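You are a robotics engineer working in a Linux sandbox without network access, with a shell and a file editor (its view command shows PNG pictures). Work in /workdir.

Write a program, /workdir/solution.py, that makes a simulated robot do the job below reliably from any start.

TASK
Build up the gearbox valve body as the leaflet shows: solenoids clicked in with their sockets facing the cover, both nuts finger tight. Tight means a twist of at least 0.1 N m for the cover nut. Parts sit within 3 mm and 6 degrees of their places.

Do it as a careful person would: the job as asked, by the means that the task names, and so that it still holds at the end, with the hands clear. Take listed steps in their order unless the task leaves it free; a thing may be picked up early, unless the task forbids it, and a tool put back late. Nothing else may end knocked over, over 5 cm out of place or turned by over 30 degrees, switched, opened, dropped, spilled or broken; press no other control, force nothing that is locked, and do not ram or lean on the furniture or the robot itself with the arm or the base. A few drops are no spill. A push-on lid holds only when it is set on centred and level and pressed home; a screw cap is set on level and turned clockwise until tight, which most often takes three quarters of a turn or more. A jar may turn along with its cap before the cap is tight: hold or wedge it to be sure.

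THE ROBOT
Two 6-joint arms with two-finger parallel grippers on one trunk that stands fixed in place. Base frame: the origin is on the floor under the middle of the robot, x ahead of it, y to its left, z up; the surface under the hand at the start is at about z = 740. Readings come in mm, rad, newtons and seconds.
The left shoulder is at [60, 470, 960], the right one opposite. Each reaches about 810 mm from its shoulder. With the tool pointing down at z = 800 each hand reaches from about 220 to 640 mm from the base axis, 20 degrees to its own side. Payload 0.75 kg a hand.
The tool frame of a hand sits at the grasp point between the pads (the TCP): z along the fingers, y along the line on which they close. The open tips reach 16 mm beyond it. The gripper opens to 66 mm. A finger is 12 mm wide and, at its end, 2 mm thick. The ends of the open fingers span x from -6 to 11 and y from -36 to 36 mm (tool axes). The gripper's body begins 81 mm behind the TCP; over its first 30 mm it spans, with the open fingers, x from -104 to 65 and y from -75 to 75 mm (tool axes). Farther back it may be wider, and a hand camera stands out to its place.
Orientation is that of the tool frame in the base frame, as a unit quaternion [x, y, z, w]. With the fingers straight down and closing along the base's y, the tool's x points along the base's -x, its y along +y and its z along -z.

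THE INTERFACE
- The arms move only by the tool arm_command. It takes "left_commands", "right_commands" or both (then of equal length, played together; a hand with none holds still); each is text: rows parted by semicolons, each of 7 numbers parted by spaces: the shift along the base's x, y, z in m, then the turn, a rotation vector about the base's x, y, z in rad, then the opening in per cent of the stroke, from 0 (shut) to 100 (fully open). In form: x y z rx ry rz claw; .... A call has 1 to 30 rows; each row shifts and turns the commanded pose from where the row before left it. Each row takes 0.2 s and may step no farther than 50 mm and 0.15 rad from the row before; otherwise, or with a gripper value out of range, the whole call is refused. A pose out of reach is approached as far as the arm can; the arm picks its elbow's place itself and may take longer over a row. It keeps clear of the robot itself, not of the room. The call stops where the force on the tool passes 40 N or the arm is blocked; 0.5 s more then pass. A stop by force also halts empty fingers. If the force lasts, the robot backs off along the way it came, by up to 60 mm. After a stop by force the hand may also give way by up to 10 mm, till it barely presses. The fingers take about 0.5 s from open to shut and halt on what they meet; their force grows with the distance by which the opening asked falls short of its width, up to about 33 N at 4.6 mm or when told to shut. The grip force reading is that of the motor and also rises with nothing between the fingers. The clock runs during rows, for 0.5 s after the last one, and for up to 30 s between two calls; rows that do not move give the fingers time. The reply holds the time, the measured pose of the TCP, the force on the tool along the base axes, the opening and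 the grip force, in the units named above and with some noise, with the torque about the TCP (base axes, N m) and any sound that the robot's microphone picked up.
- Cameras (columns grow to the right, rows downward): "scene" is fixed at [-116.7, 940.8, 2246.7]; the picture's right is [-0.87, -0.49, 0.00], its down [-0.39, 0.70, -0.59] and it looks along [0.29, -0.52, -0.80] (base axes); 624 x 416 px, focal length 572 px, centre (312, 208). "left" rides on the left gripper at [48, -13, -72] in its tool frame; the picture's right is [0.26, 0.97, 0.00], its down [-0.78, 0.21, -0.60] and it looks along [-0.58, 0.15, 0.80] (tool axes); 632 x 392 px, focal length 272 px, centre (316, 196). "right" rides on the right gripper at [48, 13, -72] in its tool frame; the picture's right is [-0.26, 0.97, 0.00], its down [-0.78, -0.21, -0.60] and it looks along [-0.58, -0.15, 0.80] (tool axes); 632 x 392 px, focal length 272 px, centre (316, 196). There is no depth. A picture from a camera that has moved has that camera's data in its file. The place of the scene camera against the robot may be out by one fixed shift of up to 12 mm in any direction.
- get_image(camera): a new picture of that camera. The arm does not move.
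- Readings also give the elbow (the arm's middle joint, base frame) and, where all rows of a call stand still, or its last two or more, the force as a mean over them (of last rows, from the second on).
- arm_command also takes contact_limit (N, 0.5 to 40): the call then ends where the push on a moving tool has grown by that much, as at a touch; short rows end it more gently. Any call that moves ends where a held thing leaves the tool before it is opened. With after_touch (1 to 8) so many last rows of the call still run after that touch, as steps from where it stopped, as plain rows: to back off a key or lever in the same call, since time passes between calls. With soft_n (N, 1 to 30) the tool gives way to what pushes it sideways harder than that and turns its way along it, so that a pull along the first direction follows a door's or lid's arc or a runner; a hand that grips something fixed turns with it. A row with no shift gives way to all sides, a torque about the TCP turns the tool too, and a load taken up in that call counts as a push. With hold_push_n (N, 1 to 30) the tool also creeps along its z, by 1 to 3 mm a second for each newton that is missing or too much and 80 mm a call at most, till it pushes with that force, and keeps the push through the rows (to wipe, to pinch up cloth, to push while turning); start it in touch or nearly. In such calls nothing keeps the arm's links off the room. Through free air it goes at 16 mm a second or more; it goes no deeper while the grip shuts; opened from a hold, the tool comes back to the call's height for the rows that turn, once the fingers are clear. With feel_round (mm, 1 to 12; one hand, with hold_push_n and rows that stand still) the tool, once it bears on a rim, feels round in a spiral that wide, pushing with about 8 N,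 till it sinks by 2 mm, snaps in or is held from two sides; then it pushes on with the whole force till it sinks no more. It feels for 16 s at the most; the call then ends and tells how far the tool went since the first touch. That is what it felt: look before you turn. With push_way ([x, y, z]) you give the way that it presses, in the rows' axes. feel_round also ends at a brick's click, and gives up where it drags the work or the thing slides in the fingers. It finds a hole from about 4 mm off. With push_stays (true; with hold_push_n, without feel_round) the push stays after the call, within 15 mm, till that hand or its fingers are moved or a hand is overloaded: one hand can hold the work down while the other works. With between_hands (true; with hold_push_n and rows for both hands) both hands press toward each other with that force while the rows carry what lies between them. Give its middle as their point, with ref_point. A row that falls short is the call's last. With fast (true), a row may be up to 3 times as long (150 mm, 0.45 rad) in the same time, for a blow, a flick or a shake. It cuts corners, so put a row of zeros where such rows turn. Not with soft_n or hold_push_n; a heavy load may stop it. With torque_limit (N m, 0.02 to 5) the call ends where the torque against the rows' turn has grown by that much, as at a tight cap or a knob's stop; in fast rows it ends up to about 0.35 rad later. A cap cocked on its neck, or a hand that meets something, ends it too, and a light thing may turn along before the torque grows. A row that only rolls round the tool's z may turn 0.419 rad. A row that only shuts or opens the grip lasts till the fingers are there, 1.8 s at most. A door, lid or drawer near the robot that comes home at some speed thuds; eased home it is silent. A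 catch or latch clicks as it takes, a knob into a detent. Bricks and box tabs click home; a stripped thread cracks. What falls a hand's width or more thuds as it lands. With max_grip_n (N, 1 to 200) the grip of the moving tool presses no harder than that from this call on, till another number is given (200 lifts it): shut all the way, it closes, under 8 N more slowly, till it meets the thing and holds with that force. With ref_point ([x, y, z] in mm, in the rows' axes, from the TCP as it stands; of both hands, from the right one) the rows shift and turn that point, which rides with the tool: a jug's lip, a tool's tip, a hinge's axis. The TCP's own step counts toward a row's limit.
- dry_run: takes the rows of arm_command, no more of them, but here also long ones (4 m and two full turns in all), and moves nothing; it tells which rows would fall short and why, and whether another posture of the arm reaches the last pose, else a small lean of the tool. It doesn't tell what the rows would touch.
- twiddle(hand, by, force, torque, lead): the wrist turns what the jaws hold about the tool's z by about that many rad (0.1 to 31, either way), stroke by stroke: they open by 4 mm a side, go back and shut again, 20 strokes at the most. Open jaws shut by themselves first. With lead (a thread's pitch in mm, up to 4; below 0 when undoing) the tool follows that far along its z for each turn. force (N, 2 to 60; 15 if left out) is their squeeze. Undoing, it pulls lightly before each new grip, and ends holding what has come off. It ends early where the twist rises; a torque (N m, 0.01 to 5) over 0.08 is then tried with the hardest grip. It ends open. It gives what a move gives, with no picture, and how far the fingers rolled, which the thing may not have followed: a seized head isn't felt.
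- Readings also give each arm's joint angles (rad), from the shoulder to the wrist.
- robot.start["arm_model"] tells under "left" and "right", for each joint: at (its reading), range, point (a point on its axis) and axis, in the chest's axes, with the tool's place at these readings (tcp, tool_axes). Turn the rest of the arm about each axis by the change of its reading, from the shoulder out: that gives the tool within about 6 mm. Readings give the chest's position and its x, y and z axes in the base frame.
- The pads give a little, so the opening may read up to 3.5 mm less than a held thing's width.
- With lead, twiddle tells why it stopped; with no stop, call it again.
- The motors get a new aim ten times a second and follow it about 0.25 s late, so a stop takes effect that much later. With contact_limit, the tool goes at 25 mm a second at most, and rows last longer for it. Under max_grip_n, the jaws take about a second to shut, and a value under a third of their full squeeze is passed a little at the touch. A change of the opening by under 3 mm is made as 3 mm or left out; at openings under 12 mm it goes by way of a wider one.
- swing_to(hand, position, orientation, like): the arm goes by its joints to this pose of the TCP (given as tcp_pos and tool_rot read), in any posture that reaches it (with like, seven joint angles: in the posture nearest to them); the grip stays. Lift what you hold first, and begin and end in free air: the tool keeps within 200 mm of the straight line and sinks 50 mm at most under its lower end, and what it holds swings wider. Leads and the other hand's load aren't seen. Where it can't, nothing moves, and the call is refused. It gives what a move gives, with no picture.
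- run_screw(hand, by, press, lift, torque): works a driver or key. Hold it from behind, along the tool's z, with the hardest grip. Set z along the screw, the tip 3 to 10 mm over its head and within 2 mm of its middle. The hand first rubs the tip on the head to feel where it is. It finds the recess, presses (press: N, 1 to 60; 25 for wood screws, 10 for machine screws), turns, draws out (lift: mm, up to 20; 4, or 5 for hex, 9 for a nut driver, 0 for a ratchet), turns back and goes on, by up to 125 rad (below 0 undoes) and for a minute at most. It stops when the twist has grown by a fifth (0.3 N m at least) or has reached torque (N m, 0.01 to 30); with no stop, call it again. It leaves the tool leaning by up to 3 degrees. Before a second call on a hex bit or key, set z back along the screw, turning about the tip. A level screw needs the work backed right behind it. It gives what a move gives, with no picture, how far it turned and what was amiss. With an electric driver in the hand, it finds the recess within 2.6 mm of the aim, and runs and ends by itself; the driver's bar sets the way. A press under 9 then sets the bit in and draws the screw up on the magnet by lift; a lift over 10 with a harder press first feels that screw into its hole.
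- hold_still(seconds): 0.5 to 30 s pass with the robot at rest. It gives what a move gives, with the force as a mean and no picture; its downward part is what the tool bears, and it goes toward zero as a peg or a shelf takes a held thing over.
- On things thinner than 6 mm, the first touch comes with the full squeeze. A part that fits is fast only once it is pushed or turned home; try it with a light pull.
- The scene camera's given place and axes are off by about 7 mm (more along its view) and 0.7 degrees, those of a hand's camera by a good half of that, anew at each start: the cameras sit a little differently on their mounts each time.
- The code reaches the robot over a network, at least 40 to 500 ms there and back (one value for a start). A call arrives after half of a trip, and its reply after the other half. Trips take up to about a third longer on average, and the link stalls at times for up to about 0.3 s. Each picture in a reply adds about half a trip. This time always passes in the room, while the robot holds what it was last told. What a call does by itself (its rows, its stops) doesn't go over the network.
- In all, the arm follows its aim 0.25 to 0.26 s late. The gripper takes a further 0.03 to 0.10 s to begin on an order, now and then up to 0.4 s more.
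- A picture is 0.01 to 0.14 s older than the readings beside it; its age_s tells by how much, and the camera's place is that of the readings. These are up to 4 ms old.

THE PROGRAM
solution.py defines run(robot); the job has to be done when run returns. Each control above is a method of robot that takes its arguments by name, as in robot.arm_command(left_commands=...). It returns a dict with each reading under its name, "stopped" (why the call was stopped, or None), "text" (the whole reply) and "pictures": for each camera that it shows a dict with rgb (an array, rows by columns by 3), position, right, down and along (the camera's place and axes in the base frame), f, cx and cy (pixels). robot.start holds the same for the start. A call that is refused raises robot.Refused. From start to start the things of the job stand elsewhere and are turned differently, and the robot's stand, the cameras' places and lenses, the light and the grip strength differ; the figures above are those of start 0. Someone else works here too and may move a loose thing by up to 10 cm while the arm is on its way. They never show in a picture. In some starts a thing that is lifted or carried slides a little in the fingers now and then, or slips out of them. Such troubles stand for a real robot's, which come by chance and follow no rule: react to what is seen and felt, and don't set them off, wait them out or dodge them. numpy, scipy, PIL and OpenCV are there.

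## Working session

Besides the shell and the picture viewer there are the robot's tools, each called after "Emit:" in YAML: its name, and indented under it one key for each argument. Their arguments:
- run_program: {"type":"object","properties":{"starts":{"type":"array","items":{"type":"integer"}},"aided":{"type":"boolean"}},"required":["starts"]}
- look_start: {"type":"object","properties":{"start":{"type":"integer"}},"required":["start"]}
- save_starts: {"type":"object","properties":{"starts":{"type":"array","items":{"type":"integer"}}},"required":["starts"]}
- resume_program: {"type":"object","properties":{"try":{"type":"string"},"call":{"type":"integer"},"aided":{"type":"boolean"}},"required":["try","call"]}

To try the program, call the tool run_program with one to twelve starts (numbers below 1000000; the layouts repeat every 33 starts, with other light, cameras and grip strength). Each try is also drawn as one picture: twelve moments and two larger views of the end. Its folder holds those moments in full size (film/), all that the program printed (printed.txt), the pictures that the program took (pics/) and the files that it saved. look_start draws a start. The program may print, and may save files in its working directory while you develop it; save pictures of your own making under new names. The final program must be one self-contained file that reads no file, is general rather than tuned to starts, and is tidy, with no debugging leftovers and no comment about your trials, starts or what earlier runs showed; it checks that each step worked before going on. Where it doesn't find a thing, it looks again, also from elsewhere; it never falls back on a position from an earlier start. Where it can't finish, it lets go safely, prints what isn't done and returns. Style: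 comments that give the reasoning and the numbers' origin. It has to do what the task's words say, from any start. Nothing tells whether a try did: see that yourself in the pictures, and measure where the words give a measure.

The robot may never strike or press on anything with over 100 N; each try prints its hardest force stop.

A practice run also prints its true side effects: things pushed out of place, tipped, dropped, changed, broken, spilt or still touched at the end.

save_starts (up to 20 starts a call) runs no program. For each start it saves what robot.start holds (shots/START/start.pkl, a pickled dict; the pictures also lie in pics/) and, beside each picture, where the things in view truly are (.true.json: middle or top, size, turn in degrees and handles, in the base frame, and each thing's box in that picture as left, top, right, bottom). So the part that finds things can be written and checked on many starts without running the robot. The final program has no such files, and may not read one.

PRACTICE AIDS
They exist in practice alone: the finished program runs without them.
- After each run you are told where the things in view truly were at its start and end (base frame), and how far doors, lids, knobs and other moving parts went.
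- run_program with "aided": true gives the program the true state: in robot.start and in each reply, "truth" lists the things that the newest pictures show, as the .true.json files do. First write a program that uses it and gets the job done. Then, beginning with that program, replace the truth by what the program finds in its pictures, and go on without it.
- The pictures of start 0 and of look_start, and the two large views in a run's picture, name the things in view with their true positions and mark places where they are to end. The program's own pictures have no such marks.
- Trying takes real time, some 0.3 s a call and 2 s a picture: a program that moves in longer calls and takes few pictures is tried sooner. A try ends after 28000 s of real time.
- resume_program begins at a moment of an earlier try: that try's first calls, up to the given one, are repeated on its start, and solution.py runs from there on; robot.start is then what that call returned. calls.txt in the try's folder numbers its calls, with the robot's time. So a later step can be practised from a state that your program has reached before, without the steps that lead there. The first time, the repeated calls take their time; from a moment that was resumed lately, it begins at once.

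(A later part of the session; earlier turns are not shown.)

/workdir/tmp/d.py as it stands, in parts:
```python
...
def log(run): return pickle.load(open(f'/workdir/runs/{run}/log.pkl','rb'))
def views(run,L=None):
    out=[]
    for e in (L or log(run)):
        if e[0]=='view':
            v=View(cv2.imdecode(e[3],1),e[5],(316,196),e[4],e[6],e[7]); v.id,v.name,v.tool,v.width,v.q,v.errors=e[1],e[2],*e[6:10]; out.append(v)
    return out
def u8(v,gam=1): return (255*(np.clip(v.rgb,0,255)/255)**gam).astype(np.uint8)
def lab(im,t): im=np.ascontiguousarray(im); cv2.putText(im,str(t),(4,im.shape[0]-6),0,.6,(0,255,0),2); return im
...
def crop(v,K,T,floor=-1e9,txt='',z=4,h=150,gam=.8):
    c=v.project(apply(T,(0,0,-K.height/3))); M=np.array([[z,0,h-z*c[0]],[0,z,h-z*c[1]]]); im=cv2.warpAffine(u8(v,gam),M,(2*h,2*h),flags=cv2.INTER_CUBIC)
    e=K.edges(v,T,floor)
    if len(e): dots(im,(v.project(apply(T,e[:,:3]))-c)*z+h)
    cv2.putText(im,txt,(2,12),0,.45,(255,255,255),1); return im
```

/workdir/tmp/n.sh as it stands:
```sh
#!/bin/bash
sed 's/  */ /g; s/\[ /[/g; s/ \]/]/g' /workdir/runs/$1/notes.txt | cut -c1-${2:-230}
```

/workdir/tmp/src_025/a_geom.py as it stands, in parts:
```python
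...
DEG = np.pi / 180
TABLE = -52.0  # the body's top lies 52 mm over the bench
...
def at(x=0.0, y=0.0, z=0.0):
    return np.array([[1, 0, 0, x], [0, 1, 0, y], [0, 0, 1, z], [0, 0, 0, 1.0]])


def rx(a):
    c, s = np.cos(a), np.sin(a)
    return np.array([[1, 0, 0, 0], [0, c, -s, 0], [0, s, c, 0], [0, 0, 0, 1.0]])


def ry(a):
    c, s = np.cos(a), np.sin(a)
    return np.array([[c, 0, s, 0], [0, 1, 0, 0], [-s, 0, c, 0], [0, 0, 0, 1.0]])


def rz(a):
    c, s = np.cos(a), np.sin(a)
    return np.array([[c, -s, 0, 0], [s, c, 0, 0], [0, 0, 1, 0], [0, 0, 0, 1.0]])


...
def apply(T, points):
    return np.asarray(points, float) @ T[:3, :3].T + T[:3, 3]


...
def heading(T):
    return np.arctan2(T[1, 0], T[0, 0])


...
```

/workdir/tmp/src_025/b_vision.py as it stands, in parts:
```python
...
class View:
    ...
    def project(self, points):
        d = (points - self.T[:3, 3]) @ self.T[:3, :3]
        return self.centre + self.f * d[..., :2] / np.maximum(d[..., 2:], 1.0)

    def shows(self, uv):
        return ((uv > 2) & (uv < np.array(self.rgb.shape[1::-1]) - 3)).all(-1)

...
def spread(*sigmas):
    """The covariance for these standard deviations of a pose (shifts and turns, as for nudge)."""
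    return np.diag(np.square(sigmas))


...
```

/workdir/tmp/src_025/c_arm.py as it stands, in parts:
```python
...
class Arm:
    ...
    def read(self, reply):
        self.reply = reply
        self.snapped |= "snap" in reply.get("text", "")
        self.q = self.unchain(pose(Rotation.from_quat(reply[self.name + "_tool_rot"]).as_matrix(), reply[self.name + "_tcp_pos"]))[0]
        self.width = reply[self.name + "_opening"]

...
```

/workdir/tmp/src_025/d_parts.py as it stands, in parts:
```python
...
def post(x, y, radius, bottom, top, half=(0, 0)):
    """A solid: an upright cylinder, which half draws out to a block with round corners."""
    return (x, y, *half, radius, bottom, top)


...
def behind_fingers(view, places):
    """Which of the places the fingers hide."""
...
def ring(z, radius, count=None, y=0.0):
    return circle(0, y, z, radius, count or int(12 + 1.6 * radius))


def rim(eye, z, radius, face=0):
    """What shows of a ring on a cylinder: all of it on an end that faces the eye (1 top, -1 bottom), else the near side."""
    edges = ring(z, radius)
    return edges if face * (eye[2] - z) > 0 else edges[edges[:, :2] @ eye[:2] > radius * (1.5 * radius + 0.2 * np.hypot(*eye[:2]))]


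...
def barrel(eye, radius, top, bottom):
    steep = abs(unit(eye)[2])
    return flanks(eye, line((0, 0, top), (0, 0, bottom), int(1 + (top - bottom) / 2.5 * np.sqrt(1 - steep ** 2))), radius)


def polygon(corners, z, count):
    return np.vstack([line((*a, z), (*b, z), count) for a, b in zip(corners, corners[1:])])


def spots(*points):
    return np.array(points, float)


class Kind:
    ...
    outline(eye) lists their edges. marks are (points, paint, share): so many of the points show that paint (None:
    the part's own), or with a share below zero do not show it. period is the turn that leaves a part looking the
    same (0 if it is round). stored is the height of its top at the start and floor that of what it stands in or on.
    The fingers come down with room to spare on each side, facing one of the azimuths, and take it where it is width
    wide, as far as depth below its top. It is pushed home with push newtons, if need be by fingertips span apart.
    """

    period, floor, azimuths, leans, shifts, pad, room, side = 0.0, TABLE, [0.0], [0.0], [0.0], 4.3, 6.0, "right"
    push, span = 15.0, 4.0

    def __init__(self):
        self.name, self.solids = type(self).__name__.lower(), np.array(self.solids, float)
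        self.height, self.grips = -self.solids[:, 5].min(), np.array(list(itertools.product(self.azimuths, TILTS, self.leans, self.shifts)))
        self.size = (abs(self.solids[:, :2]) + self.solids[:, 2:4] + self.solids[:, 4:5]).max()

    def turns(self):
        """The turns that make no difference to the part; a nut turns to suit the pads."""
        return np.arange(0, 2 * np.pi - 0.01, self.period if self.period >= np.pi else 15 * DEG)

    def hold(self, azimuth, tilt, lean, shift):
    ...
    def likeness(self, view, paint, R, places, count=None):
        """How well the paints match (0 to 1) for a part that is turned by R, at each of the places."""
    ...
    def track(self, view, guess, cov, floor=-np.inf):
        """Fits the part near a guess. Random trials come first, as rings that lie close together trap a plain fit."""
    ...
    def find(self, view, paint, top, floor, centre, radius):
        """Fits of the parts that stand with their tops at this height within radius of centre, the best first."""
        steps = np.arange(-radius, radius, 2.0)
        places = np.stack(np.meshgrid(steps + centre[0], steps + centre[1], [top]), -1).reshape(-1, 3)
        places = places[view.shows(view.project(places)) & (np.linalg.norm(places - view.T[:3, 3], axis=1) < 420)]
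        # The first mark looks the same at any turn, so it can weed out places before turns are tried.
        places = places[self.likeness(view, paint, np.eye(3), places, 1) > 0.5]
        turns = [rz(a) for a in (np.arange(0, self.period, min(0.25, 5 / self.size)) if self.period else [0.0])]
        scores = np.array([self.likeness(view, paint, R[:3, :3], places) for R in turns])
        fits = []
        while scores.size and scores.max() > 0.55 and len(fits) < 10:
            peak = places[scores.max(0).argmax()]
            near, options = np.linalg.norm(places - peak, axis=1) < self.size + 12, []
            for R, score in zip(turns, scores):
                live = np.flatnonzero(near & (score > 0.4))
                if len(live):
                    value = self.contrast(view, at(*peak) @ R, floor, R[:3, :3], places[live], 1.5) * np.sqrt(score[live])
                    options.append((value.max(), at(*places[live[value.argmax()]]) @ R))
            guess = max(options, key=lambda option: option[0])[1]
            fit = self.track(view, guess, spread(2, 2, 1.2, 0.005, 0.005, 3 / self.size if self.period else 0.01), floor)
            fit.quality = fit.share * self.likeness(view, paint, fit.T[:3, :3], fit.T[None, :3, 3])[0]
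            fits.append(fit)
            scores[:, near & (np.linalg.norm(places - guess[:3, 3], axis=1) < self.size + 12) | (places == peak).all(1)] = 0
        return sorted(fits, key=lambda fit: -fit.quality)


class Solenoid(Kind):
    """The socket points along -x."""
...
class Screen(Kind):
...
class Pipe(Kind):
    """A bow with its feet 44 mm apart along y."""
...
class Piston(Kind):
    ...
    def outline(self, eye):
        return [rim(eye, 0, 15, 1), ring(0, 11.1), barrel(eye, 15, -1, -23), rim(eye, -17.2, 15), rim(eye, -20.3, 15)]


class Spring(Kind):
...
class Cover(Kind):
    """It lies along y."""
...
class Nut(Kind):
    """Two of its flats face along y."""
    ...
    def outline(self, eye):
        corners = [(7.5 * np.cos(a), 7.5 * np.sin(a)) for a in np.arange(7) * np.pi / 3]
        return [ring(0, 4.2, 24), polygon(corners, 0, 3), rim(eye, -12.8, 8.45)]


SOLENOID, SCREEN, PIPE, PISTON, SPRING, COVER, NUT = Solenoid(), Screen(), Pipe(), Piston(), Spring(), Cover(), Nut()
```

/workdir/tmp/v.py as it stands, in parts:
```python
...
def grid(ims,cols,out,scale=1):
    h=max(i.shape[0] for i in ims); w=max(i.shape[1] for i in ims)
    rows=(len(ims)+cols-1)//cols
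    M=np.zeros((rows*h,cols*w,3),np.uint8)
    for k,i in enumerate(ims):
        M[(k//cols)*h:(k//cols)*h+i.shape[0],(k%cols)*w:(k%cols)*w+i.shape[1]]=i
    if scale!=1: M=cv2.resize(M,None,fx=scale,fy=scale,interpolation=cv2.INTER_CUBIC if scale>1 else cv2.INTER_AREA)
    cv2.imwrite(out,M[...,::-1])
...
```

```bash
cd /workdir/tmp; for s in 1 2 6 13; do ./n.sh 027_start$s 100 | grep "dropped\|ASTRAY\|no drop\|#" | cut -c1-60 | tr '\n' ';'; echo; done; python3 - <<'E'
from d import *
ims=[]
for s in (1,2,6,13):
    run=f'027_start{s}'; L=log(run); V=views(run,L)
    T=[e for e in L if e[0]=='call' and e[1]==V[-20].id][0][4]['truth']
    print(s,[(t['name'][-6:],t['centre'],t['tilt']) for t in T if 'sole' not in t['name']])
    ims+=[lab(u8(v,.8),v.id) for v in (V[-27],)]
grid(ims,2,'o.png')
E
```

```text
dropped nut [-36.32 -395.19 -51.51];dropped nut [36.35 -400.23 -51.51];dropped piston [-162.63 -376.38 -51.51];dropped piston [83.34 -430.58 -51.51];dropped spring [-120.27 -484.45 -51.51];dropped screen [99.36 -196.31 -51.51];dropped piston [-115.55 -409.91 -51.51];dropped screen [-43.94 -472.87 -51.51];dropped spring [58.05 -494.84 -51.51];dropped spring [65.3 -333.61 -51.51];
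dropped nut [-168.67 -413.99 -51.39];dropped nut [-7.96 -342.17 -51.39];dropped spring [-99.87 -414.42 -51.39];dropped piston [-88.58 -488.76 -51.39];dropped screen [128.52 -326.03 -51.39];dropped spring [50.72 -319.64 -51.39];dropped piston [-186.87 -478.06 -51.39];dropped piston [57.88 -456.93 -51.39];dropped screen [-28.48 -458.15 -51.39];dropped spring [111.29 -398.94 -51.39];
dropped piston [-65.56 -411.06 -50.74];dropped nut [76.44 -483.39 -50.74];dropped piston [-11.59 -314.68 -50.74];dropped screen [-10.71 -240.39 -50.74];dropped nut [-85.47 -484.6 -50.74];dropped spring [119.23 -267.42 -50.74];dropped piston [133.13 -373.97 -50.74];dropped spring [-122.08 -431.13 -50.74];dropped screen [13.07 -398.11 -50.74];dropped spring [42.41 -325.96 -50.74];
ASTRAY the nut is no longer where it was;dropped piston [-38.84 -212.48 -50.82];dropped piston [78.06 -417.79 -50.82];dropped nut [-112.54 -473.23 -50.82];dropped spring [11.13 -397.87 -50.82];dropped screen [-21.63 -352.87 -50.82];dropped screen [-32.19 -433.35 -50.82];dropped piston [-169.86 -416.34 -50.82];dropped spring [113.98 -228.34 -50.82];dropped spring [23.58 -463.71 -50.82];
1 []
2 []
6 []
13 []
```

View /workdir/tmp/o.png

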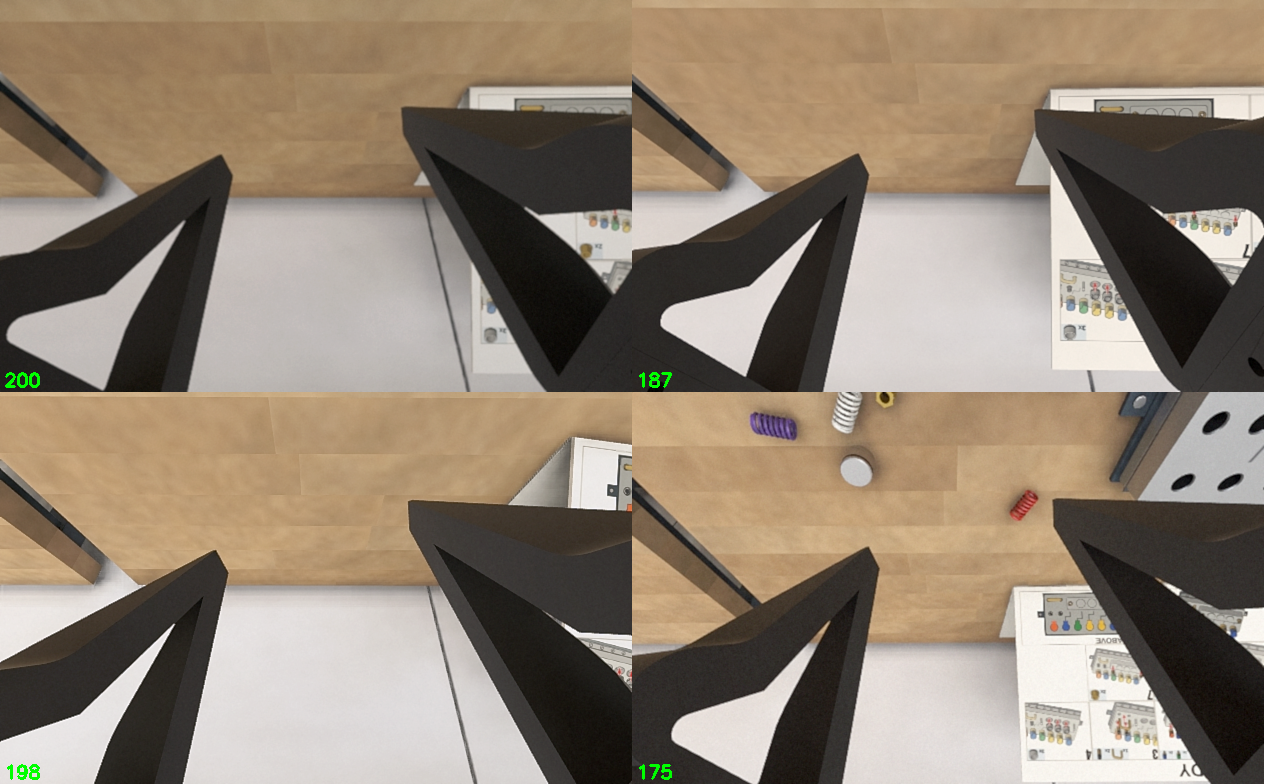

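```bash
cd /workdir/tmp; python3 - <<'E'
from d import *
ims=[]
for s in (1,2,6,13):
    run=f'027_start{s}'; L=log(run); V=views(run,L)
    print([(e[1],len(e[4].get('truth',[]))) for e in L if e[0]=='call' and e[2]=='get_image'][-45:])
    ims+=[lab(u8(v,.8),v.id) for v in (V[-35],)]
grid(ims,2,'o.png')
E
```

```text
[(84, 16), (96, 0), (111, 0), (124, 0), (136, 0), (149, 0), (164, 0), (178, 0), (180, 0), (182, 0), (184, 0), (186, 0), (188, 0), (190, 0), (192, 0), (194, 0), (196, 0), (198, 0), (200, 0), (202, 0), (204, 0), (206, 0), (208, 0), (210, 0), (212, 0), (214, 0), (216, 0), (218, 0), (220, 0), (222, 0), (224, 0), (226, 0), (228, 0), (230, 0), (232, 0), (234, 0), (236, 0), (238, 0), (240, 0), (242, 0), (244, 0), (246, 0), (248, 0), (250, 0), (252, 0)]
[(69, 16), (80, 0), (93, 0), (107, 0), (120, 0), (133, 0), (149, 0), (165, 0), (167, 0), (169, 0), (171, 0), (173, 0), (175, 0), (177, 0), (179, 0), (181, 0), (183, 0), (185, 0), (187, 0), (189, 0), (191, 0), (193, 0), (195, 0), (197, 0), (199, 0), (201, 0), (203, 0), (205, 0), (207, 0), (209, 0), (211, 0), (213, 0), (215, 0), (217, 0), (219, 0), (221, 0), (223, 0), (225, 0), (227, 0), (229, 0), (231, 0), (233, 0), (235, 0), (237, 0), (239, 0)]
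[(76, 16), (91, 16), (104, 16), (120, 16), (131, 0), (148, 0), (162, 0), (176, 0), (178, 0), (180, 0), (182, 0), (184, 0), (186, 0), (188, 0), (190, 0), (192, 0), (194, 0), (196, 0), (198, 0), (200, 0), (202, 0), (204, 0), (206, 0), (208, 0), (210, 0), (212, 0), (214, 0), (216, 0), (218, 0), (220, 0), (222, 0), (224, 0), (226, 0), (228, 0), (230, 0), (232, 0), (234, 0), (236, 0), (238, 0), (240, 0), (242, 0), (244, 0), (246, 0), (248, 0), (250, 0)]
[(34, 16), (51, 16), (65, 0), (79, 0), (92, 0), (105, 0), (119, 0), (130, 0), (143, 0), (157, 0), (159, 0), (161, 0), (163, 0), (165, 0), (167, 0), (169, 0), (171, 0), (173, 0), (175, 0), (177, 0), (179, 0), (181, 0), (183, 0), (185, 0), (187, 0), (189, 0), (191, 0), (193, 0), (195, 0), (197, 0), (199, 0), (201, 0), (203, 0), (205, 0), (207, 0), (209, 0), (211, 0), (213, 0), (215, 0), (217, 0), (219, 0), (221, 0), (223, 0), (225, 0), (227, 0)]
```

View /workdir/tmp/o.png

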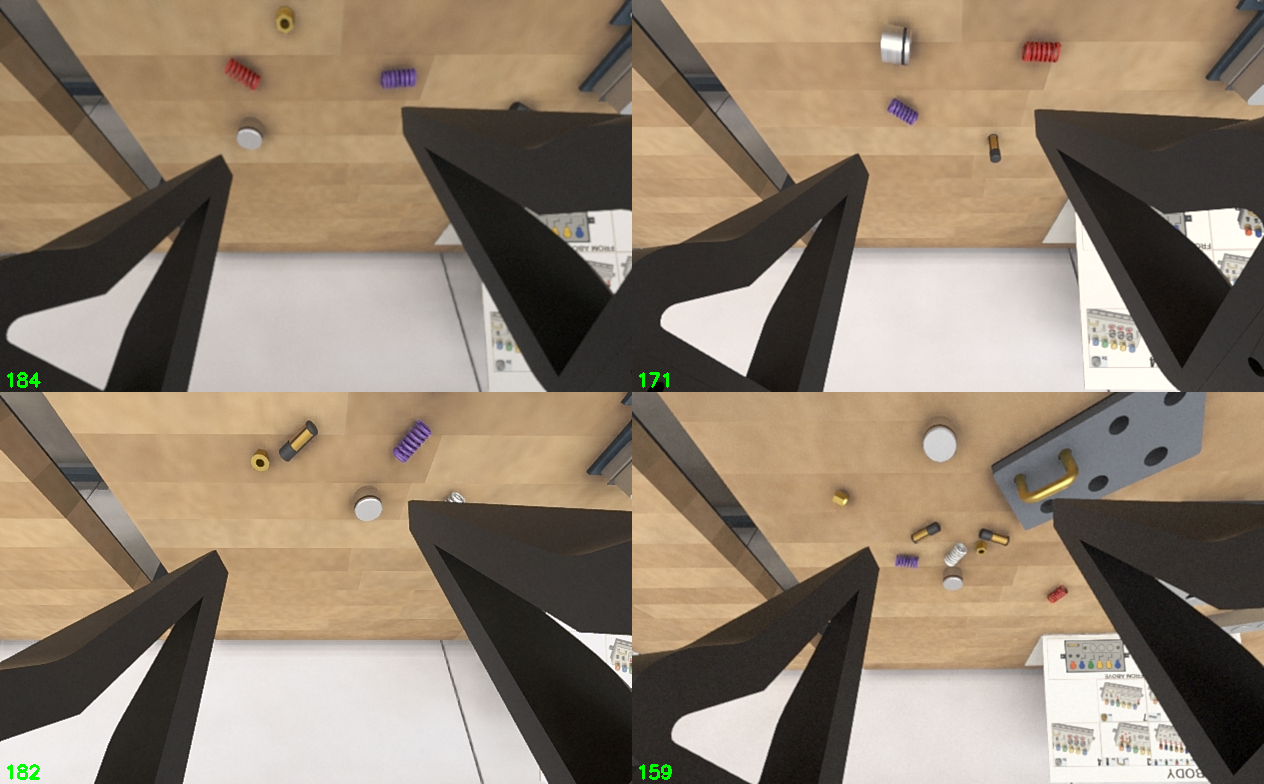

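```bash
cd /workdir/tmp; python3 - <<'E'
from d import *
import re
ims=[]
for s in (1,2,6,13):
    run=f'027_start{s}'; L=log(run); V=views(run,L)
    D=[(m[0],np.array(m[1].split(),float)) for m in re.findall(r'dropped (\w+) \[(.*?)\]',open(f'../runs/{run}/notes.txt').read())]
    W=V[-2*len(D):]
    for (n,p),v in zip(D,W[::2]):
        if n not in('piston','nut'): continue
        c=v.project(p+[0,0,8]); z=2;h=125
        ims.append(lab(cv2.warpAffine(u8(v,.9),np.array([[z,0,h-z*c[0]],[0,z,h-z*c[1]]]),(2*h,2*h),flags=cv2.INTER_CUBIC),f'{s} {v.id} {n}'))
grid(ims,5,'o.png')
E
```

```text
(no output)
```

View /workdir/tmp/o.png

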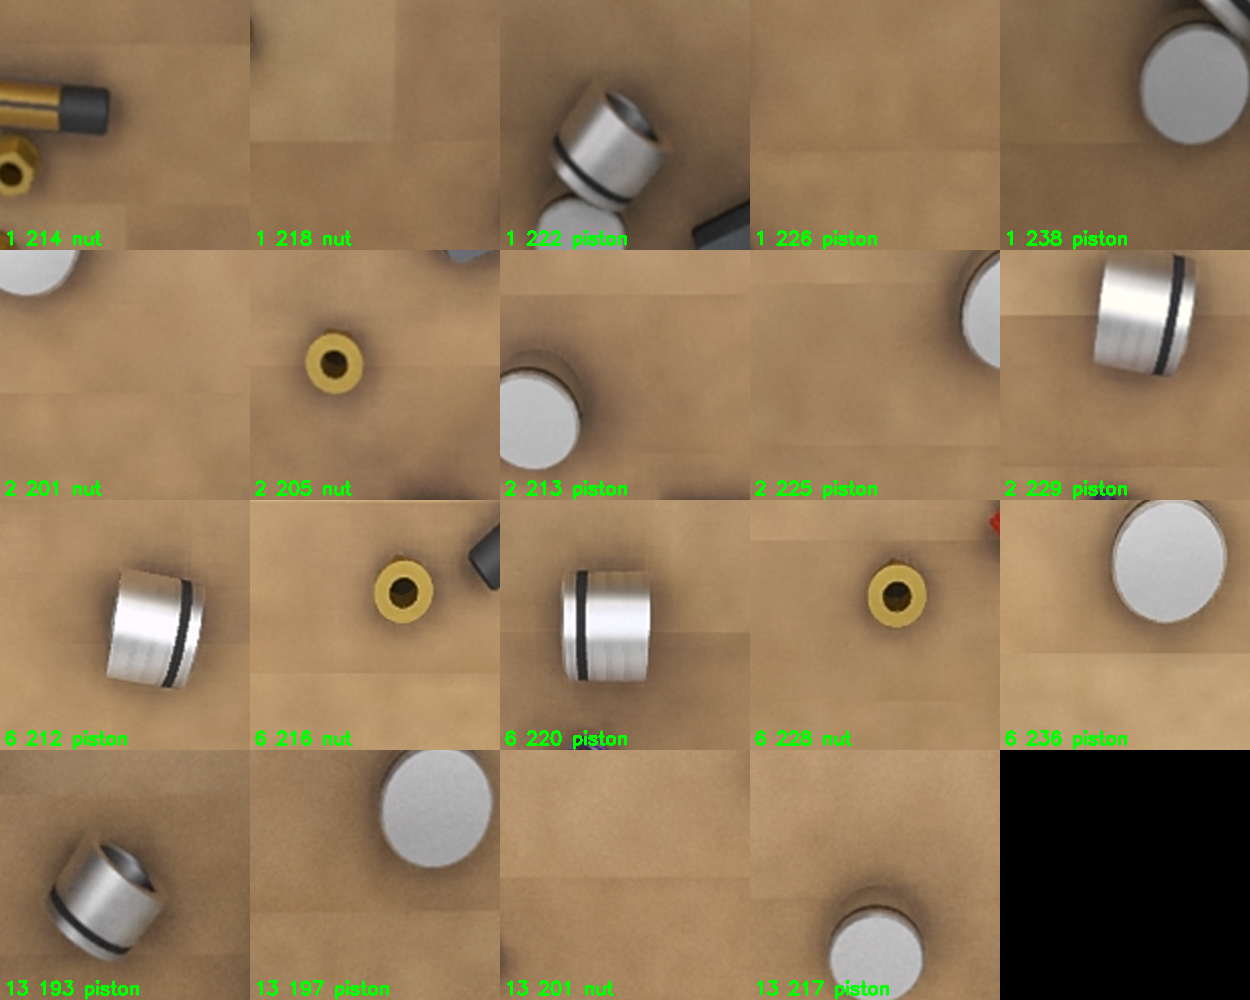

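```bash
cd /workdir/src; python3 - <<'E'
s=open('d_parts.py').read()
s=s.replace('''    push, span = 15.0, 4.0

    def __init__(self):
        self.name, self.solids''','''    push, span, fallen = 15.0, 4.0, ()

    def __init__(self):
        self.upright = self
        self.name, self.solids''')
s=s.replace('''        return [rim(eye, 0, 15, 1), ring(0, 11.1), barrel(eye, 15, -1, -23), rim(eye, -17.2, 15), rim(eye, -20.3, 15)]
''','''        return ([rim(eye, 0, 15, 1), ring(0, 11.1), barrel(eye, 15, -1, -23), rim(eye, -17.2, 15), rim(eye, -20.3, 15)]
                + [rim(eye, -24, 14.6, -1)] * int(eye[2] < 20))
''')
s=s.replace('''        return [ring(0, 4.2, 24), polygon(corners, 0, 3), rim(eye, -12.8, 8.45)]
''','''        return ([ring(0, 4.2, 24), polygon(corners, 0, 3), rim(eye, -12.8, 8.45, -1)]
                + [ring(-13, 4.2, 24), barrel(eye, 7.2, -1, -10)] * int(eye[2] < 20))
''')
s=s.replace('''SOLENOID, SCREEN, PIPE, PISTON, SPRING, COVER, NUT = Solenoid(), Screen(), Pipe(), Piston(), Spring(), Cover(), Nut()
''','''class Fallen(Kind):
    """A round part that stands on its head or lies along x. inner is the part's own frame in this one."""

    def __init__(self, kind, marks, attitude):
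        radius, length = kind.size, kind.height
        if attitude[2, 2] < -0.5:
            self.solids, middle = [post(0, 0, radius, -length, 0)], length / 2
        else:
            self.solids, middle, self.period = [post(0, 0, 1, -2 * radius, 0, (length / 2 - 1, radius - 1))], radius, 2 * np.pi
        self.marks, self.width, self.depth, self.inner = marks, kind.width, 2 * middle, at(z=-middle) @ attitude @ at(z=length / 2)
        super().__init__()
        self.upright, self.name = kind, kind.name
        kind.fallen += (self,)

    def edges(self, view, T, floor):
        edges = self.upright.edges(view, T @ self.inner, floor)
        return np.c_[apply(self.inner, edges[:, :3]), edges[:, 3:] @ self.inner[:3, :3].T]


def back(radius, places):
    """Points along the upper side of a cylinder that lies along x."""
    return spots(*((x, radius * np.sin(a), radius * (np.cos(a) - 1)) for x in places for a in (-0.4, 0, 0.4)))


SOLENOID, SCREEN, PIPE, PISTON, SPRING, COVER, NUT = Solenoid(), Screen(), Pipe(), Piston(), Spring(), Cover(), Nut()
Fallen(PISTON, [(np.vstack([ring(0, 12, 12), ring(0, 6, 6)]), None, 0.95), PISTON.marks[1]], rx(np.pi))
Fallen(PISTON, [(ring(0, 2.5, 6), None, 0.6), (back(15, [-6.7]), "dark", 0.5), (back(15, (-2, 2, 6, 10)), None, 0.7)], ry(np.pi / 2))
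Fallen(NUT, [(ring(0, 6.4, 12), None, 0.8), *NUT.marks[1:]], rx(np.pi))
Fallen(NUT, [(ring(-2, 2.5, 6), None, 0.8), (back(7, (-5, -1, 3)), None, 0.8), (ring(-8, 14, 12), None, -0.7)], ry(100 * DEG) @ rz(30 * DEG))
Fallen(SPRING, [(ring(-2, 3, 6), None, 0.5), (back(8, range(-14, 15, 4)), None, 0.7), (ring(-9, 22, 12), None, -0.7)], ry(np.pi / 2))
Fallen(SCREEN, [(ring(-1, 2.5, 6), "brass", 0.5), (back(7, (10, 14, 18)), None, 0.7), (back(7, (-10, -5, 0, 4)), "brass", 0.5)], ry(np.pi / 2))
''')
open('d_parts.py','w').write(s)
E
cd ../tmp; cat > f1.py <<'E'
from d import *
import re,time
K={'piston':PISTON,'nut':NUT,'spring':SPRING,'screen':SCREEN}[sys.argv[1]]
paints={'piston':['grey'],'nut':['brass'],'spring':['red','white','purple'],'screen':['black']}[sys.argv[1]]
mode=sys.argv[2]
ims=[]
for s in sys.argv[3:]:
    run=f'027_start{s}'; L=log(run); V=views(run,L)
    n=len(re.findall(r'dropped',open(f'../runs/{run}/notes.txt').read()))
    W=V[-2*n-18:-2*n][:12] if mode=='far' else V[-2*n:][(0 if mode=='mid' else 1)::2]
    seen=[]; t0=time.time()
    for v in W:
        for paint in paints:
            for i,sh in enumerate((K,*K.fallen)):
                for fit in sh.find(v,paint,TABLE+sh.height,TABLE,v.T[:2,3]+[130,0],300):
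                    if fit.quality>0.42: seen.append((fit.quality,i,sh,fit,v))
    print(s,'time/view',(time.time()-t0)/len(W))
    cl=[]
    for e in sorted(seen,key=lambda e:-e[0]):
        c=next((c for c in cl if np.hypot(*(c[0][3].T[:2,3]-e[3].T[:2,3]))<12),None)
        if c is None: cl.append([e])
        else: c.append(e)
    for c in cl:
        sc=[sum(e[0]-.3 for e in c if e[1]==i) for i in range(1+len(K.fallen))]
        i=int(np.argmax(sc)); e=max((e for e in c if e[1]==i),key=lambda e:e[0]**3/np.linalg.norm(e[4].T[:3,3]-e[3].T[:3,3]))
        if max(sc)<0.3: continue
        print('  ',len(ims),e[3].T[:3,3],'score',np.round(sc,2),'best',[round(max([x[0] for x in c if x[1]==j]+[0]),2) for j in range(len(sc))])
        ims.append(crop(e[4],e[2],e[3].T,TABLE,f'{len(ims)} s{s} v{e[4].id} shape{i} {e[0]:.2f}',z={'far':5,'mid':4,'near':3}[mode]*(1 if K is not NUT else 1.6),h=105))
grid(ims,6,'o.png')
E
OMP_NUM_THREADS=1 python3 f1.py piston far 1 2 6 13
```

```text
1 time/view 0.4643225073814392
   0 [-157.49 -380.28  -22.42] score [0.   0.   1.48] best [0, 0, np.float64(0.72)]
   1 [ 132.88 -496.35  -28.19] score [0.98 1.71 0.  ] best [np.float64(0.52), np.float64(0.7), 0]
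   2 [-131.32 -390.93  -28.66] score [0.6  1.43 0.  ] best [np.float64(0.53), np.float64(0.68), 0]
2 time/view 0.49498917659123737
   3 [  37.74 -453.07  -22.07] score [0.16 0.   1.85] best [np.float64(0.46), 0, np.float64(0.84)]
   4 [-207.42 -439.78  -28.88] score [0.41 0.82 0.  ] best [np.float64(0.52), np.float64(0.77), 0]
   5 [ -79.31 -516.55  -28.52] score [0.75 2.08 0.22] best [np.float64(0.6), np.float64(0.76), np.float64(0.52)]
   6 [ -59.85 -317.97  -22.3 ] score [0.   0.   0.38] best [0, 0, np.float64(0.68)]
   7 [-104.2  -396.58  -28.28] score [0.   0.44 0.  ] best [0, np.float64(0.46), 0]
6 time/view 0.4940829873085022
   8 [ -13.61 -320.32  -22.2 ] score [0.   0.12 3.78] best [0, np.float64(0.42), np.float64(0.93)]
   9 [ -65.91 -402.81  -22.45] score [0.16 0.18 2.27] best [np.float64(0.46), np.float64(0.48), np.float64(0.81)]
   10 [ 113.42 -362.5   -28.97] score [1.16 2.4  0.  ] best [np.float64(0.63), np.float64(0.73), 0]
   11 [ 105.31 -276.61  -21.53] score [0.   0.14 0.32] best [0, np.float64(0.44), np.float64(0.62)]
13 time/view 0.442740539709727
   12 [ -33.51 -217.78  -22.41] score [0.   0.33 1.17] best [0, np.float64(0.48), np.float64(0.96)]
   13 [-126.23 -276.61  -22.05] score [0.   0.   0.49] best [0, 0, np.float64(0.79)]
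   14 [  56.92 -401.39  -28.44] score [1.33 2.32 0.  ] best [np.float64(0.59), np.float64(0.73), 0]
   15 [-148.17 -416.18  -28.8 ] score [0.92 1.36 0.  ] best [np.float64(0.57), np.float64(0.69), 0]
```

View /workdir/tmp/o.png

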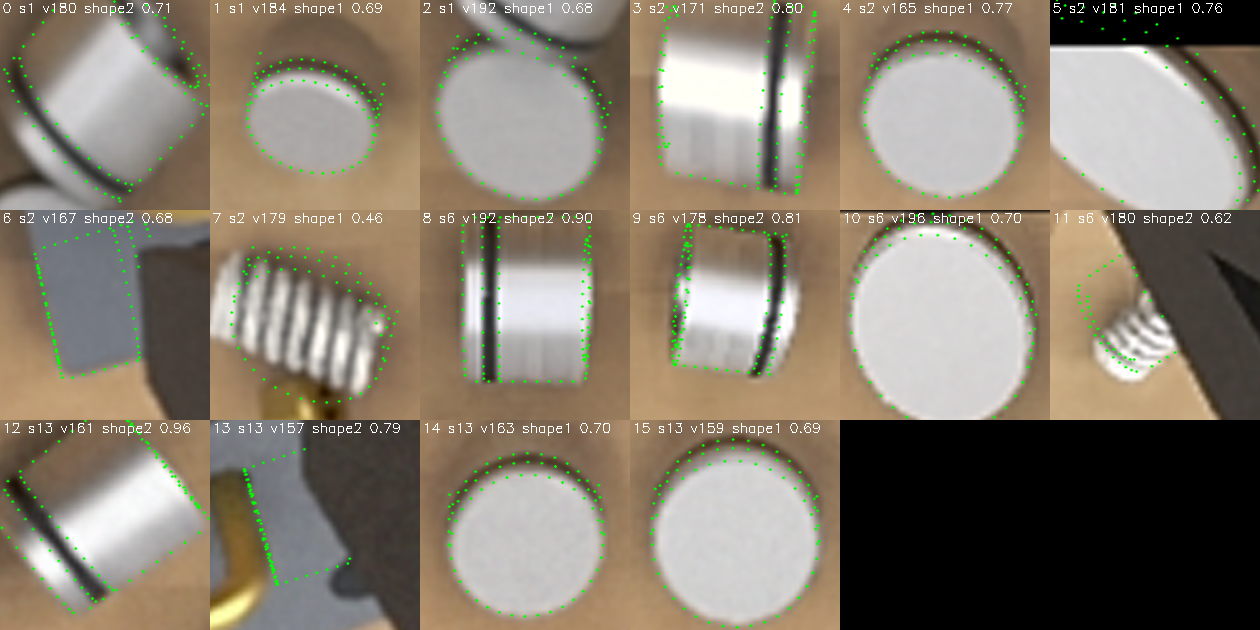

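```bash
cd /workdir/src; python3 - <<'E'
s=open('d_parts.py').read()
s=s.replace('''            fit.quality = fit.share * self.likeness(view, paint, fit.T[:3, :3], fit.T[None, :3, 3])[0]
''','''            hidden = behind_fingers(view, apply(fit.T, np.vstack([points[:, :3] for points, _, share in self.marks if share > 0])))
            fit.quality = fit.share * self.likeness(view, paint, fit.T[:3, :3], fit.T[None, :3, 3])[0] * (hidden.mean() < 0.15)
''')
s=s.replace("rim(eye, -24, 14.6, -1)","rim(eye, -23.8, 14.9, -1)")
open('d_parts.py','w').write(s)
E
cd ../tmp; sed -i 's/round(max(\[x\[0\] for x in c if x\[1\]==j\]+\[0\]),2)/round(float(max([x[0] for x in c if x[1]==j]+[0])),2)/' f1.py; export OMP_NUM_THREADS=1; python3 f1.py piston far 1 2 6 13 & (mkdir -p w2; cd w2; PYTHONPATH=.. python3 - <<'E'
import sys,os
sys.argv=['f1.py','nut','far','1','2','6','13']
os.chdir('/workdir/tmp'); exec(open('f1.py').read().replace("'o.png'","'o2.png'"))
E
) > o2.txt; wait; cat o2.txt
```

```text
1 time/view 0.4624582727750142
   0 [-131.03 -390.89  -28.93] score [0.6  1.61 0.  ] best [0.53, 0.74, 0.0]
   1 [-157.49 -380.28  -22.42] score [0.   0.   1.48] best [0.0, 0.0, 0.72]
   2 [ 132.1  -496.09  -28.58] score [0.98 2.03 0.  ] best [0.52, 0.71, 0.0]
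2 time/view 0.4858556389808655
   3 [  37.73 -453.01  -22.01] score [0.16 0.   1.76] best [0.46, 0.0, 0.84]
   4 [ -79.44 -516.55  -28.57] score [0.75 2.2  0.  ] best [0.6, 0.82, 0.0]
   5 [-207.17 -439.56  -28.86] score [0.41 0.78 0.  ] best [0.52, 0.71, 0.0]
   6 [ -59.84 -317.97  -22.3 ] score [0.   0.   0.38] best [0.0, 0.0, 0.68]
6 time/view 0.4647994836171468
   7 [ -13.65 -320.36  -22.15] score [0.   0.   3.34] best [0.0, 0.0, 0.93]
   8 [ -65.91 -402.81  -22.45] score [0.16 0.17 2.26] best [0.46, 0.47, 0.81]
   9 [ 113.39 -362.93  -28.59] score [1.16 2.52 0.  ] best [0.63, 0.77, 0.0]
13 time/view 0.4208595355351766
   10 [ -33.54 -217.86  -22.31] score [0.   0.24 1.17] best [0.0, 0.54, 0.96]
   11 [  55.87 -401.81  -28.18] score [1.33 2.4  0.  ] best [0.59, 0.8, 0.0]
   12 [-126.23 -276.61  -22.05] score [0.   0.   0.49] best [0.0, 0.0, 0.79]
   13 [-148.6  -415.79  -28.73] score [0.92 1.32 0.  ] best [0.57, 0.71, 0.0]Traceback (most recent call last):
  File "<stdin>", line 3, in <module>
  File "<string>", line 1, in <module>
  File "/workdir/tmp/d.py", line 2, in <module>
    for _f in sorted(glob.glob('/workdir/src/[a-h]_*.py')): exec(compile(open(_f).read(),_f,'exec'))
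                                                            ~~~~^^^^^^^^^^^^^^^^^^^^^^^^^^^^^^^^^^^^
  File "/workdir/src/a_geom.py", line 6, in <module>
    import cv2
ModuleNotFoundError: No module named 'cv2'
```

View /workdir/tmp/o2.png

```text
The path /workdir/tmp/o2.png does not exist. Please provide a valid path.
```

```bash
cd /workdir/src; python3 - <<'E'
s=open('d_parts.py').read()
s=s.replace('''            hidden = behind_fingers(view, apply(fit.T, np.vstack([points[:, :3] for points, _, share in self.marks if share > 0])))
            fit.quality = fit.share * self.likeness(view, paint, fit.T[:3, :3], fit.T[None, :3, 3])[0] * (hidden.mean() < 0.15)
''','''            # A finger would pass for a dark mark.
            hidden = any(behind_fingers(view, apply(fit.T, points[:, :3])).any() for points, own, _ in self.marks if own == "dark")
            fit.quality = 0 if hidden else fit.share * self.likeness(view, paint, fit.T[:3, :3], fit.T[None, :3, 3])[0]
''')
open('d_parts.py','w').write(s)
E
cd ../tmp; rm -rf w2; sed -i "s/grid(ims,6,'o.png')/grid(ims,6,f'o_{sys.argv[1]}.png')/" f1.py; export OMP_NUM_THREADS=1; python3 f1.py piston far 2 13 > o1.txt & python3 f1.py nut far 1 2 6 13; wait; cat o1.txt
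```

```text
1 time/view 0.2477782964706421
   0 [  12.24 -443.62  -39.04] score [2.49 0.99 1.77] best [1.0, 0.6, 0.79]
   1 [ -23.7  -431.8   -39.24] score [1.76 1.11 0.45] best [1.0, 0.65, 0.58]
   2 [ -73.63 -297.2   -34.86] score [0.   0.   0.33] best [0.0, 0.0, 0.63]
   3 [ -37.3  -424.06  -34.77] score [0.   0.   1.04] best [0.0, 0.0, 0.59]
2 time/view 0.20668097337086996
   4 [ -12.65 -354.22  -39.05] score [1.04 2.52 2.29] best [0.6, 0.96, 0.83]
   5 [ -76.21 -408.74  -35.13] score [0.  0.  1.8] best [0.0, 0.0, 0.8]
6 time/view 0.20264561971028647
   6 [  65.78 -475.83  -39.07] score [2.14 3.3  2.  ] best [0.88, 1.0, 0.75]
   7 [ -95.29 -478.49  -39.09] score [1.31 2.44 1.47] best [0.72, 0.96, 0.83]
   8 [  39.95 -435.72  -34.83] score [0.   0.   1.48] best [0.0, 0.0, 0.77]
   9 [ -13.66 -233.11  -35.08] score [0.   0.   1.07] best [0.0, 0.0, 0.75]
13 time/view 0.21918602784474692
   10 [  -2.48 -363.94  -38.87] score [3.63 1.57 1.41] best [1.0, 0.81, 0.8]
   11 [ -85.17 -528.27  -34.99] score [0.  0.  2.3] best [0.0, 0.0, 0.82]
   12 [ -33.   -449.07  -34.73] score [0.   0.   0.67] best [0.0, 0.0, 0.78]
   13 [ -24.66 -345.15  -34.94] score [0.   0.   1.99] best [0.0, 0.0, 0.74]
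   14 [-101.67 -298.28  -35.2 ] score [0.   0.   0.37] best [0.0, 0.0, 0.67]
   15 [-104.22 -333.    -35.31] score [0.   0.   0.47] best [0.0, 0.0, 0.61]
   16 [-123.76 -298.97  -35.07] score [0.   0.   0.42] best [0.0, 0.0, 0.46]
2 time/view 0.453219215075175
   0 [  37.73 -453.01  -22.01] score [0.16 0.   1.76] best [0.46, 0.0, 0.84]
   1 [ -79.44 -516.55  -28.57] score [0.75 2.35 0.  ] best [0.6, 0.82, 0.0]
   2 [-207.17 -439.56  -28.86] score [0.41 0.78 0.  ] best [0.52, 0.71, 0.0]
   3 [ -59.84 -317.97  -22.3 ] score [0.   0.   0.38] best [0.0, 0.0, 0.68]
13 time/view 0.4057166377703349
   4 [ -33.54 -217.86  -22.31] score [0.   0.24 1.17] best [0.0, 0.54, 0.96]
   5 [  55.87 -401.81  -28.18] score [1.33 2.4  0.  ] best [0.59, 0.8, 0.0]
   6 [-148.6  -415.79  -28.73] score [0.92 1.32 0.  ] best [0.57, 0.71, 0.0]
```

View /workdir/tmp/o_nut.png

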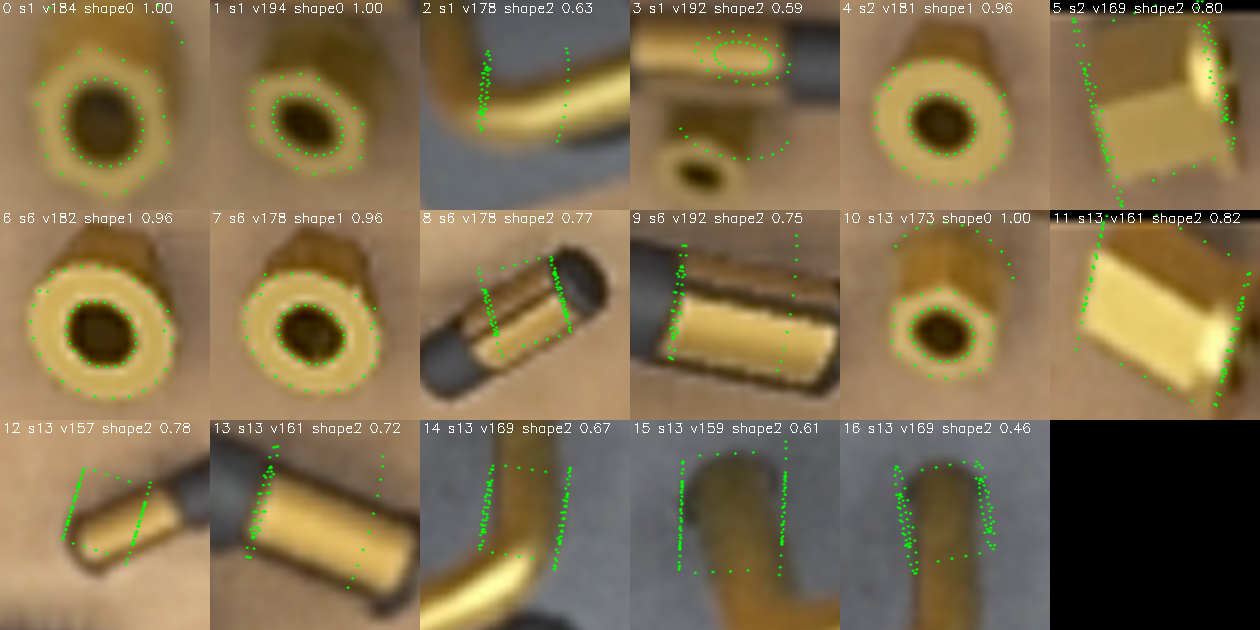

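```bash
cd /workdir/tmp; export OMP_NUM_THREADS=1; cat > f2.py <<'E'
from d import *
ims=[]; sh=NUT.fallen[1]
for s,p in ((2,(-76.2,-408.7)),(13,(-85.2,-528.3))):
    for v in views(f'027_start{s}')[-40:]:
        c=np.array([*p,TABLE+17]); uv=v.project(c)
        if not v.shows(uv) or behind_fingers(v,c[None])[0]: continue
        f=sh.find(v,'brass',TABLE+17,TABLE,p,12)
        if not f: continue
        g=sh.track(v,f[0].T@rz(np.pi),spread(1,1,1,.005,.005,.1),TABLE)
        d=np.linalg.norm(v.T[:3,3]-c)
        print(s,v.id,round(d),round(heading(f[0].T)/DEG),round(f[0].share,2),round(g.share,2))
        if d<215: ims.append(crop(v,sh,f[0].T,TABLE,f'{v.id} {f[0].share:.2f}',z=d/28,h=105)); ims.append(crop(v,sh,g.T,TABLE,f'flip {g.share:.2f}',z=d/28,h=105))
grid(ims[:18],6,'o.png')
E
python3 f2.py & python3 f1.py spring far 1 13 > o1.txt; python3 f1.py screen far 1 2 6 13 >> o1.txt; wait; cat o1.txt
```

```text
2 165 370 -173 0.74 0.71
2 167 310 108 0.69 0.75
2 169 267 104 0.83 0.68
2 177 382 154 0.72 0.49
2 179 325 -129 0.8 0.63
2 181 284 97 0.5 0.38
2 189 421 69 0.92 0.62
2 191 370 80 0.74 0.56
2 193 336 -76 0.78 0.39
2 201 224 -171 0.63 0.62
2 203 171 -151 0.58 0.49
2 209 185 159 0.4 0.43
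2 211 125 152 0.33 0.24
2 213 198 -69 0.7 0.45
2 225 246 144 0.47 0.46
2 227 197 125 0.45 0.58
13 159 331 -129 0.8 0.67
13 161 290 54 0.82 0.69
13 169 429 -135 0.71 0.58
13 171 376 -155 0.81 0.54
13 173 342 -116 0.77 0.5
13 201 193 -127 0.6 0.48
13 203 138 54 0.34 0.42
1 time/view 0.3851645588874817
   0 [  62.8  -335.8   -34.07] score [0.19 2.63] best [0.49, 0.95]
   1 [  59.59 -491.2   -34.31] score [0.   2.65] best [0.0, 0.91]
   2 [-123.94 -485.11  -33.87] score [0.39 1.82] best [0.52, 0.82]
   3 [-149.74 -379.17  -34.08] score [0.16 0.85] best [0.46, 0.67]
   4 [-115.93 -387.83  -34.16] score [0.   0.75] best [0.0, 0.65]
   5 [ 138.64 -498.43  -34.23] score [0.   1.38] best [0.0, 0.65]
   6 [  63.02 -323.79  -34.18] score [0.   0.31] best [0.0, 0.61]
   7 [  51.84 -476.74  -19.72] score [0.34 0.  ] best [0.49, 0.0]
   8 [ 272.57 -136.42  -33.27] score [0.   0.33] best [0.0, 0.48]
13 time/view 0.42645422617594403
   9 [ 106.23 -225.88  -34.17] score [0.   2.65] best [0.0, 0.95]
   10 [  20.91 -467.26  -34.57] score [0.   2.51] best [0.0, 0.91]
   11 [   7.61 -398.48  -33.9 ] score [0.75 2.4 ] best [0.58, 0.88]
   12 [ -30.21 -218.33  -34.5 ] score [0.   0.83] best [0.0, 0.68]
   13 [ -21.99 -207.69  -34.05] score [0.   0.36] best [0.0, 0.66]
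   14 [-136.   -419.64  -33.95] score [0.  1.1] best [0.0, 0.64]
   15 [  70.92 -408.05  -34.05] score [0.   1.19] best [0.0, 0.6]
   16 [  12.28 -456.91  -20.13] score [0.45 0.  ] best [0.56, 0.0]
   17 [ 277.71 -186.66  -33.96] score [0.   0.56] best [0.0, 0.56]
   18 [  99.21 -235.62  -19.96] score [0.44 0.  ] best [0.52, 0.0]
   19 [  -3.02 -405.12  -19.68] score [0.41 0.  ] best [0.52, 0.0]
   20 [ 276.1  -121.77  -32.91] score [0.   0.38] best [0.0, 0.5]
1 time/view 0.11206287145614624
   0 [ 108.83 -176.5   -37.67] score [0.   1.05] best [0.0, 0.86]
   1 [ -41.84 -421.19  -37.91] score [0.   1.08] best [0.0, 0.82]
2 time/view 0.10224451621373494
   2 [ -33.22 -455.01  -37.64] score [0.   1.07] best [0.0, 0.83]
6 time/view 0.10037904977798462
   3 [ -10.34 -236.13  -37.8 ] score [0.   1.71] best [0.0, 0.95]
   4 [  47.75 -437.67  -38.21] score [0.   1.05] best [0.0, 0.72]
13 time/view 0.10364274183909099
   5 [ -31.09 -437.08  -37.77] score [0.   1.95] best [0.0, 0.9]
   6 [ -22.89 -348.7   -37.71] score [0.   1.87] best [0.0, 0.84]
```

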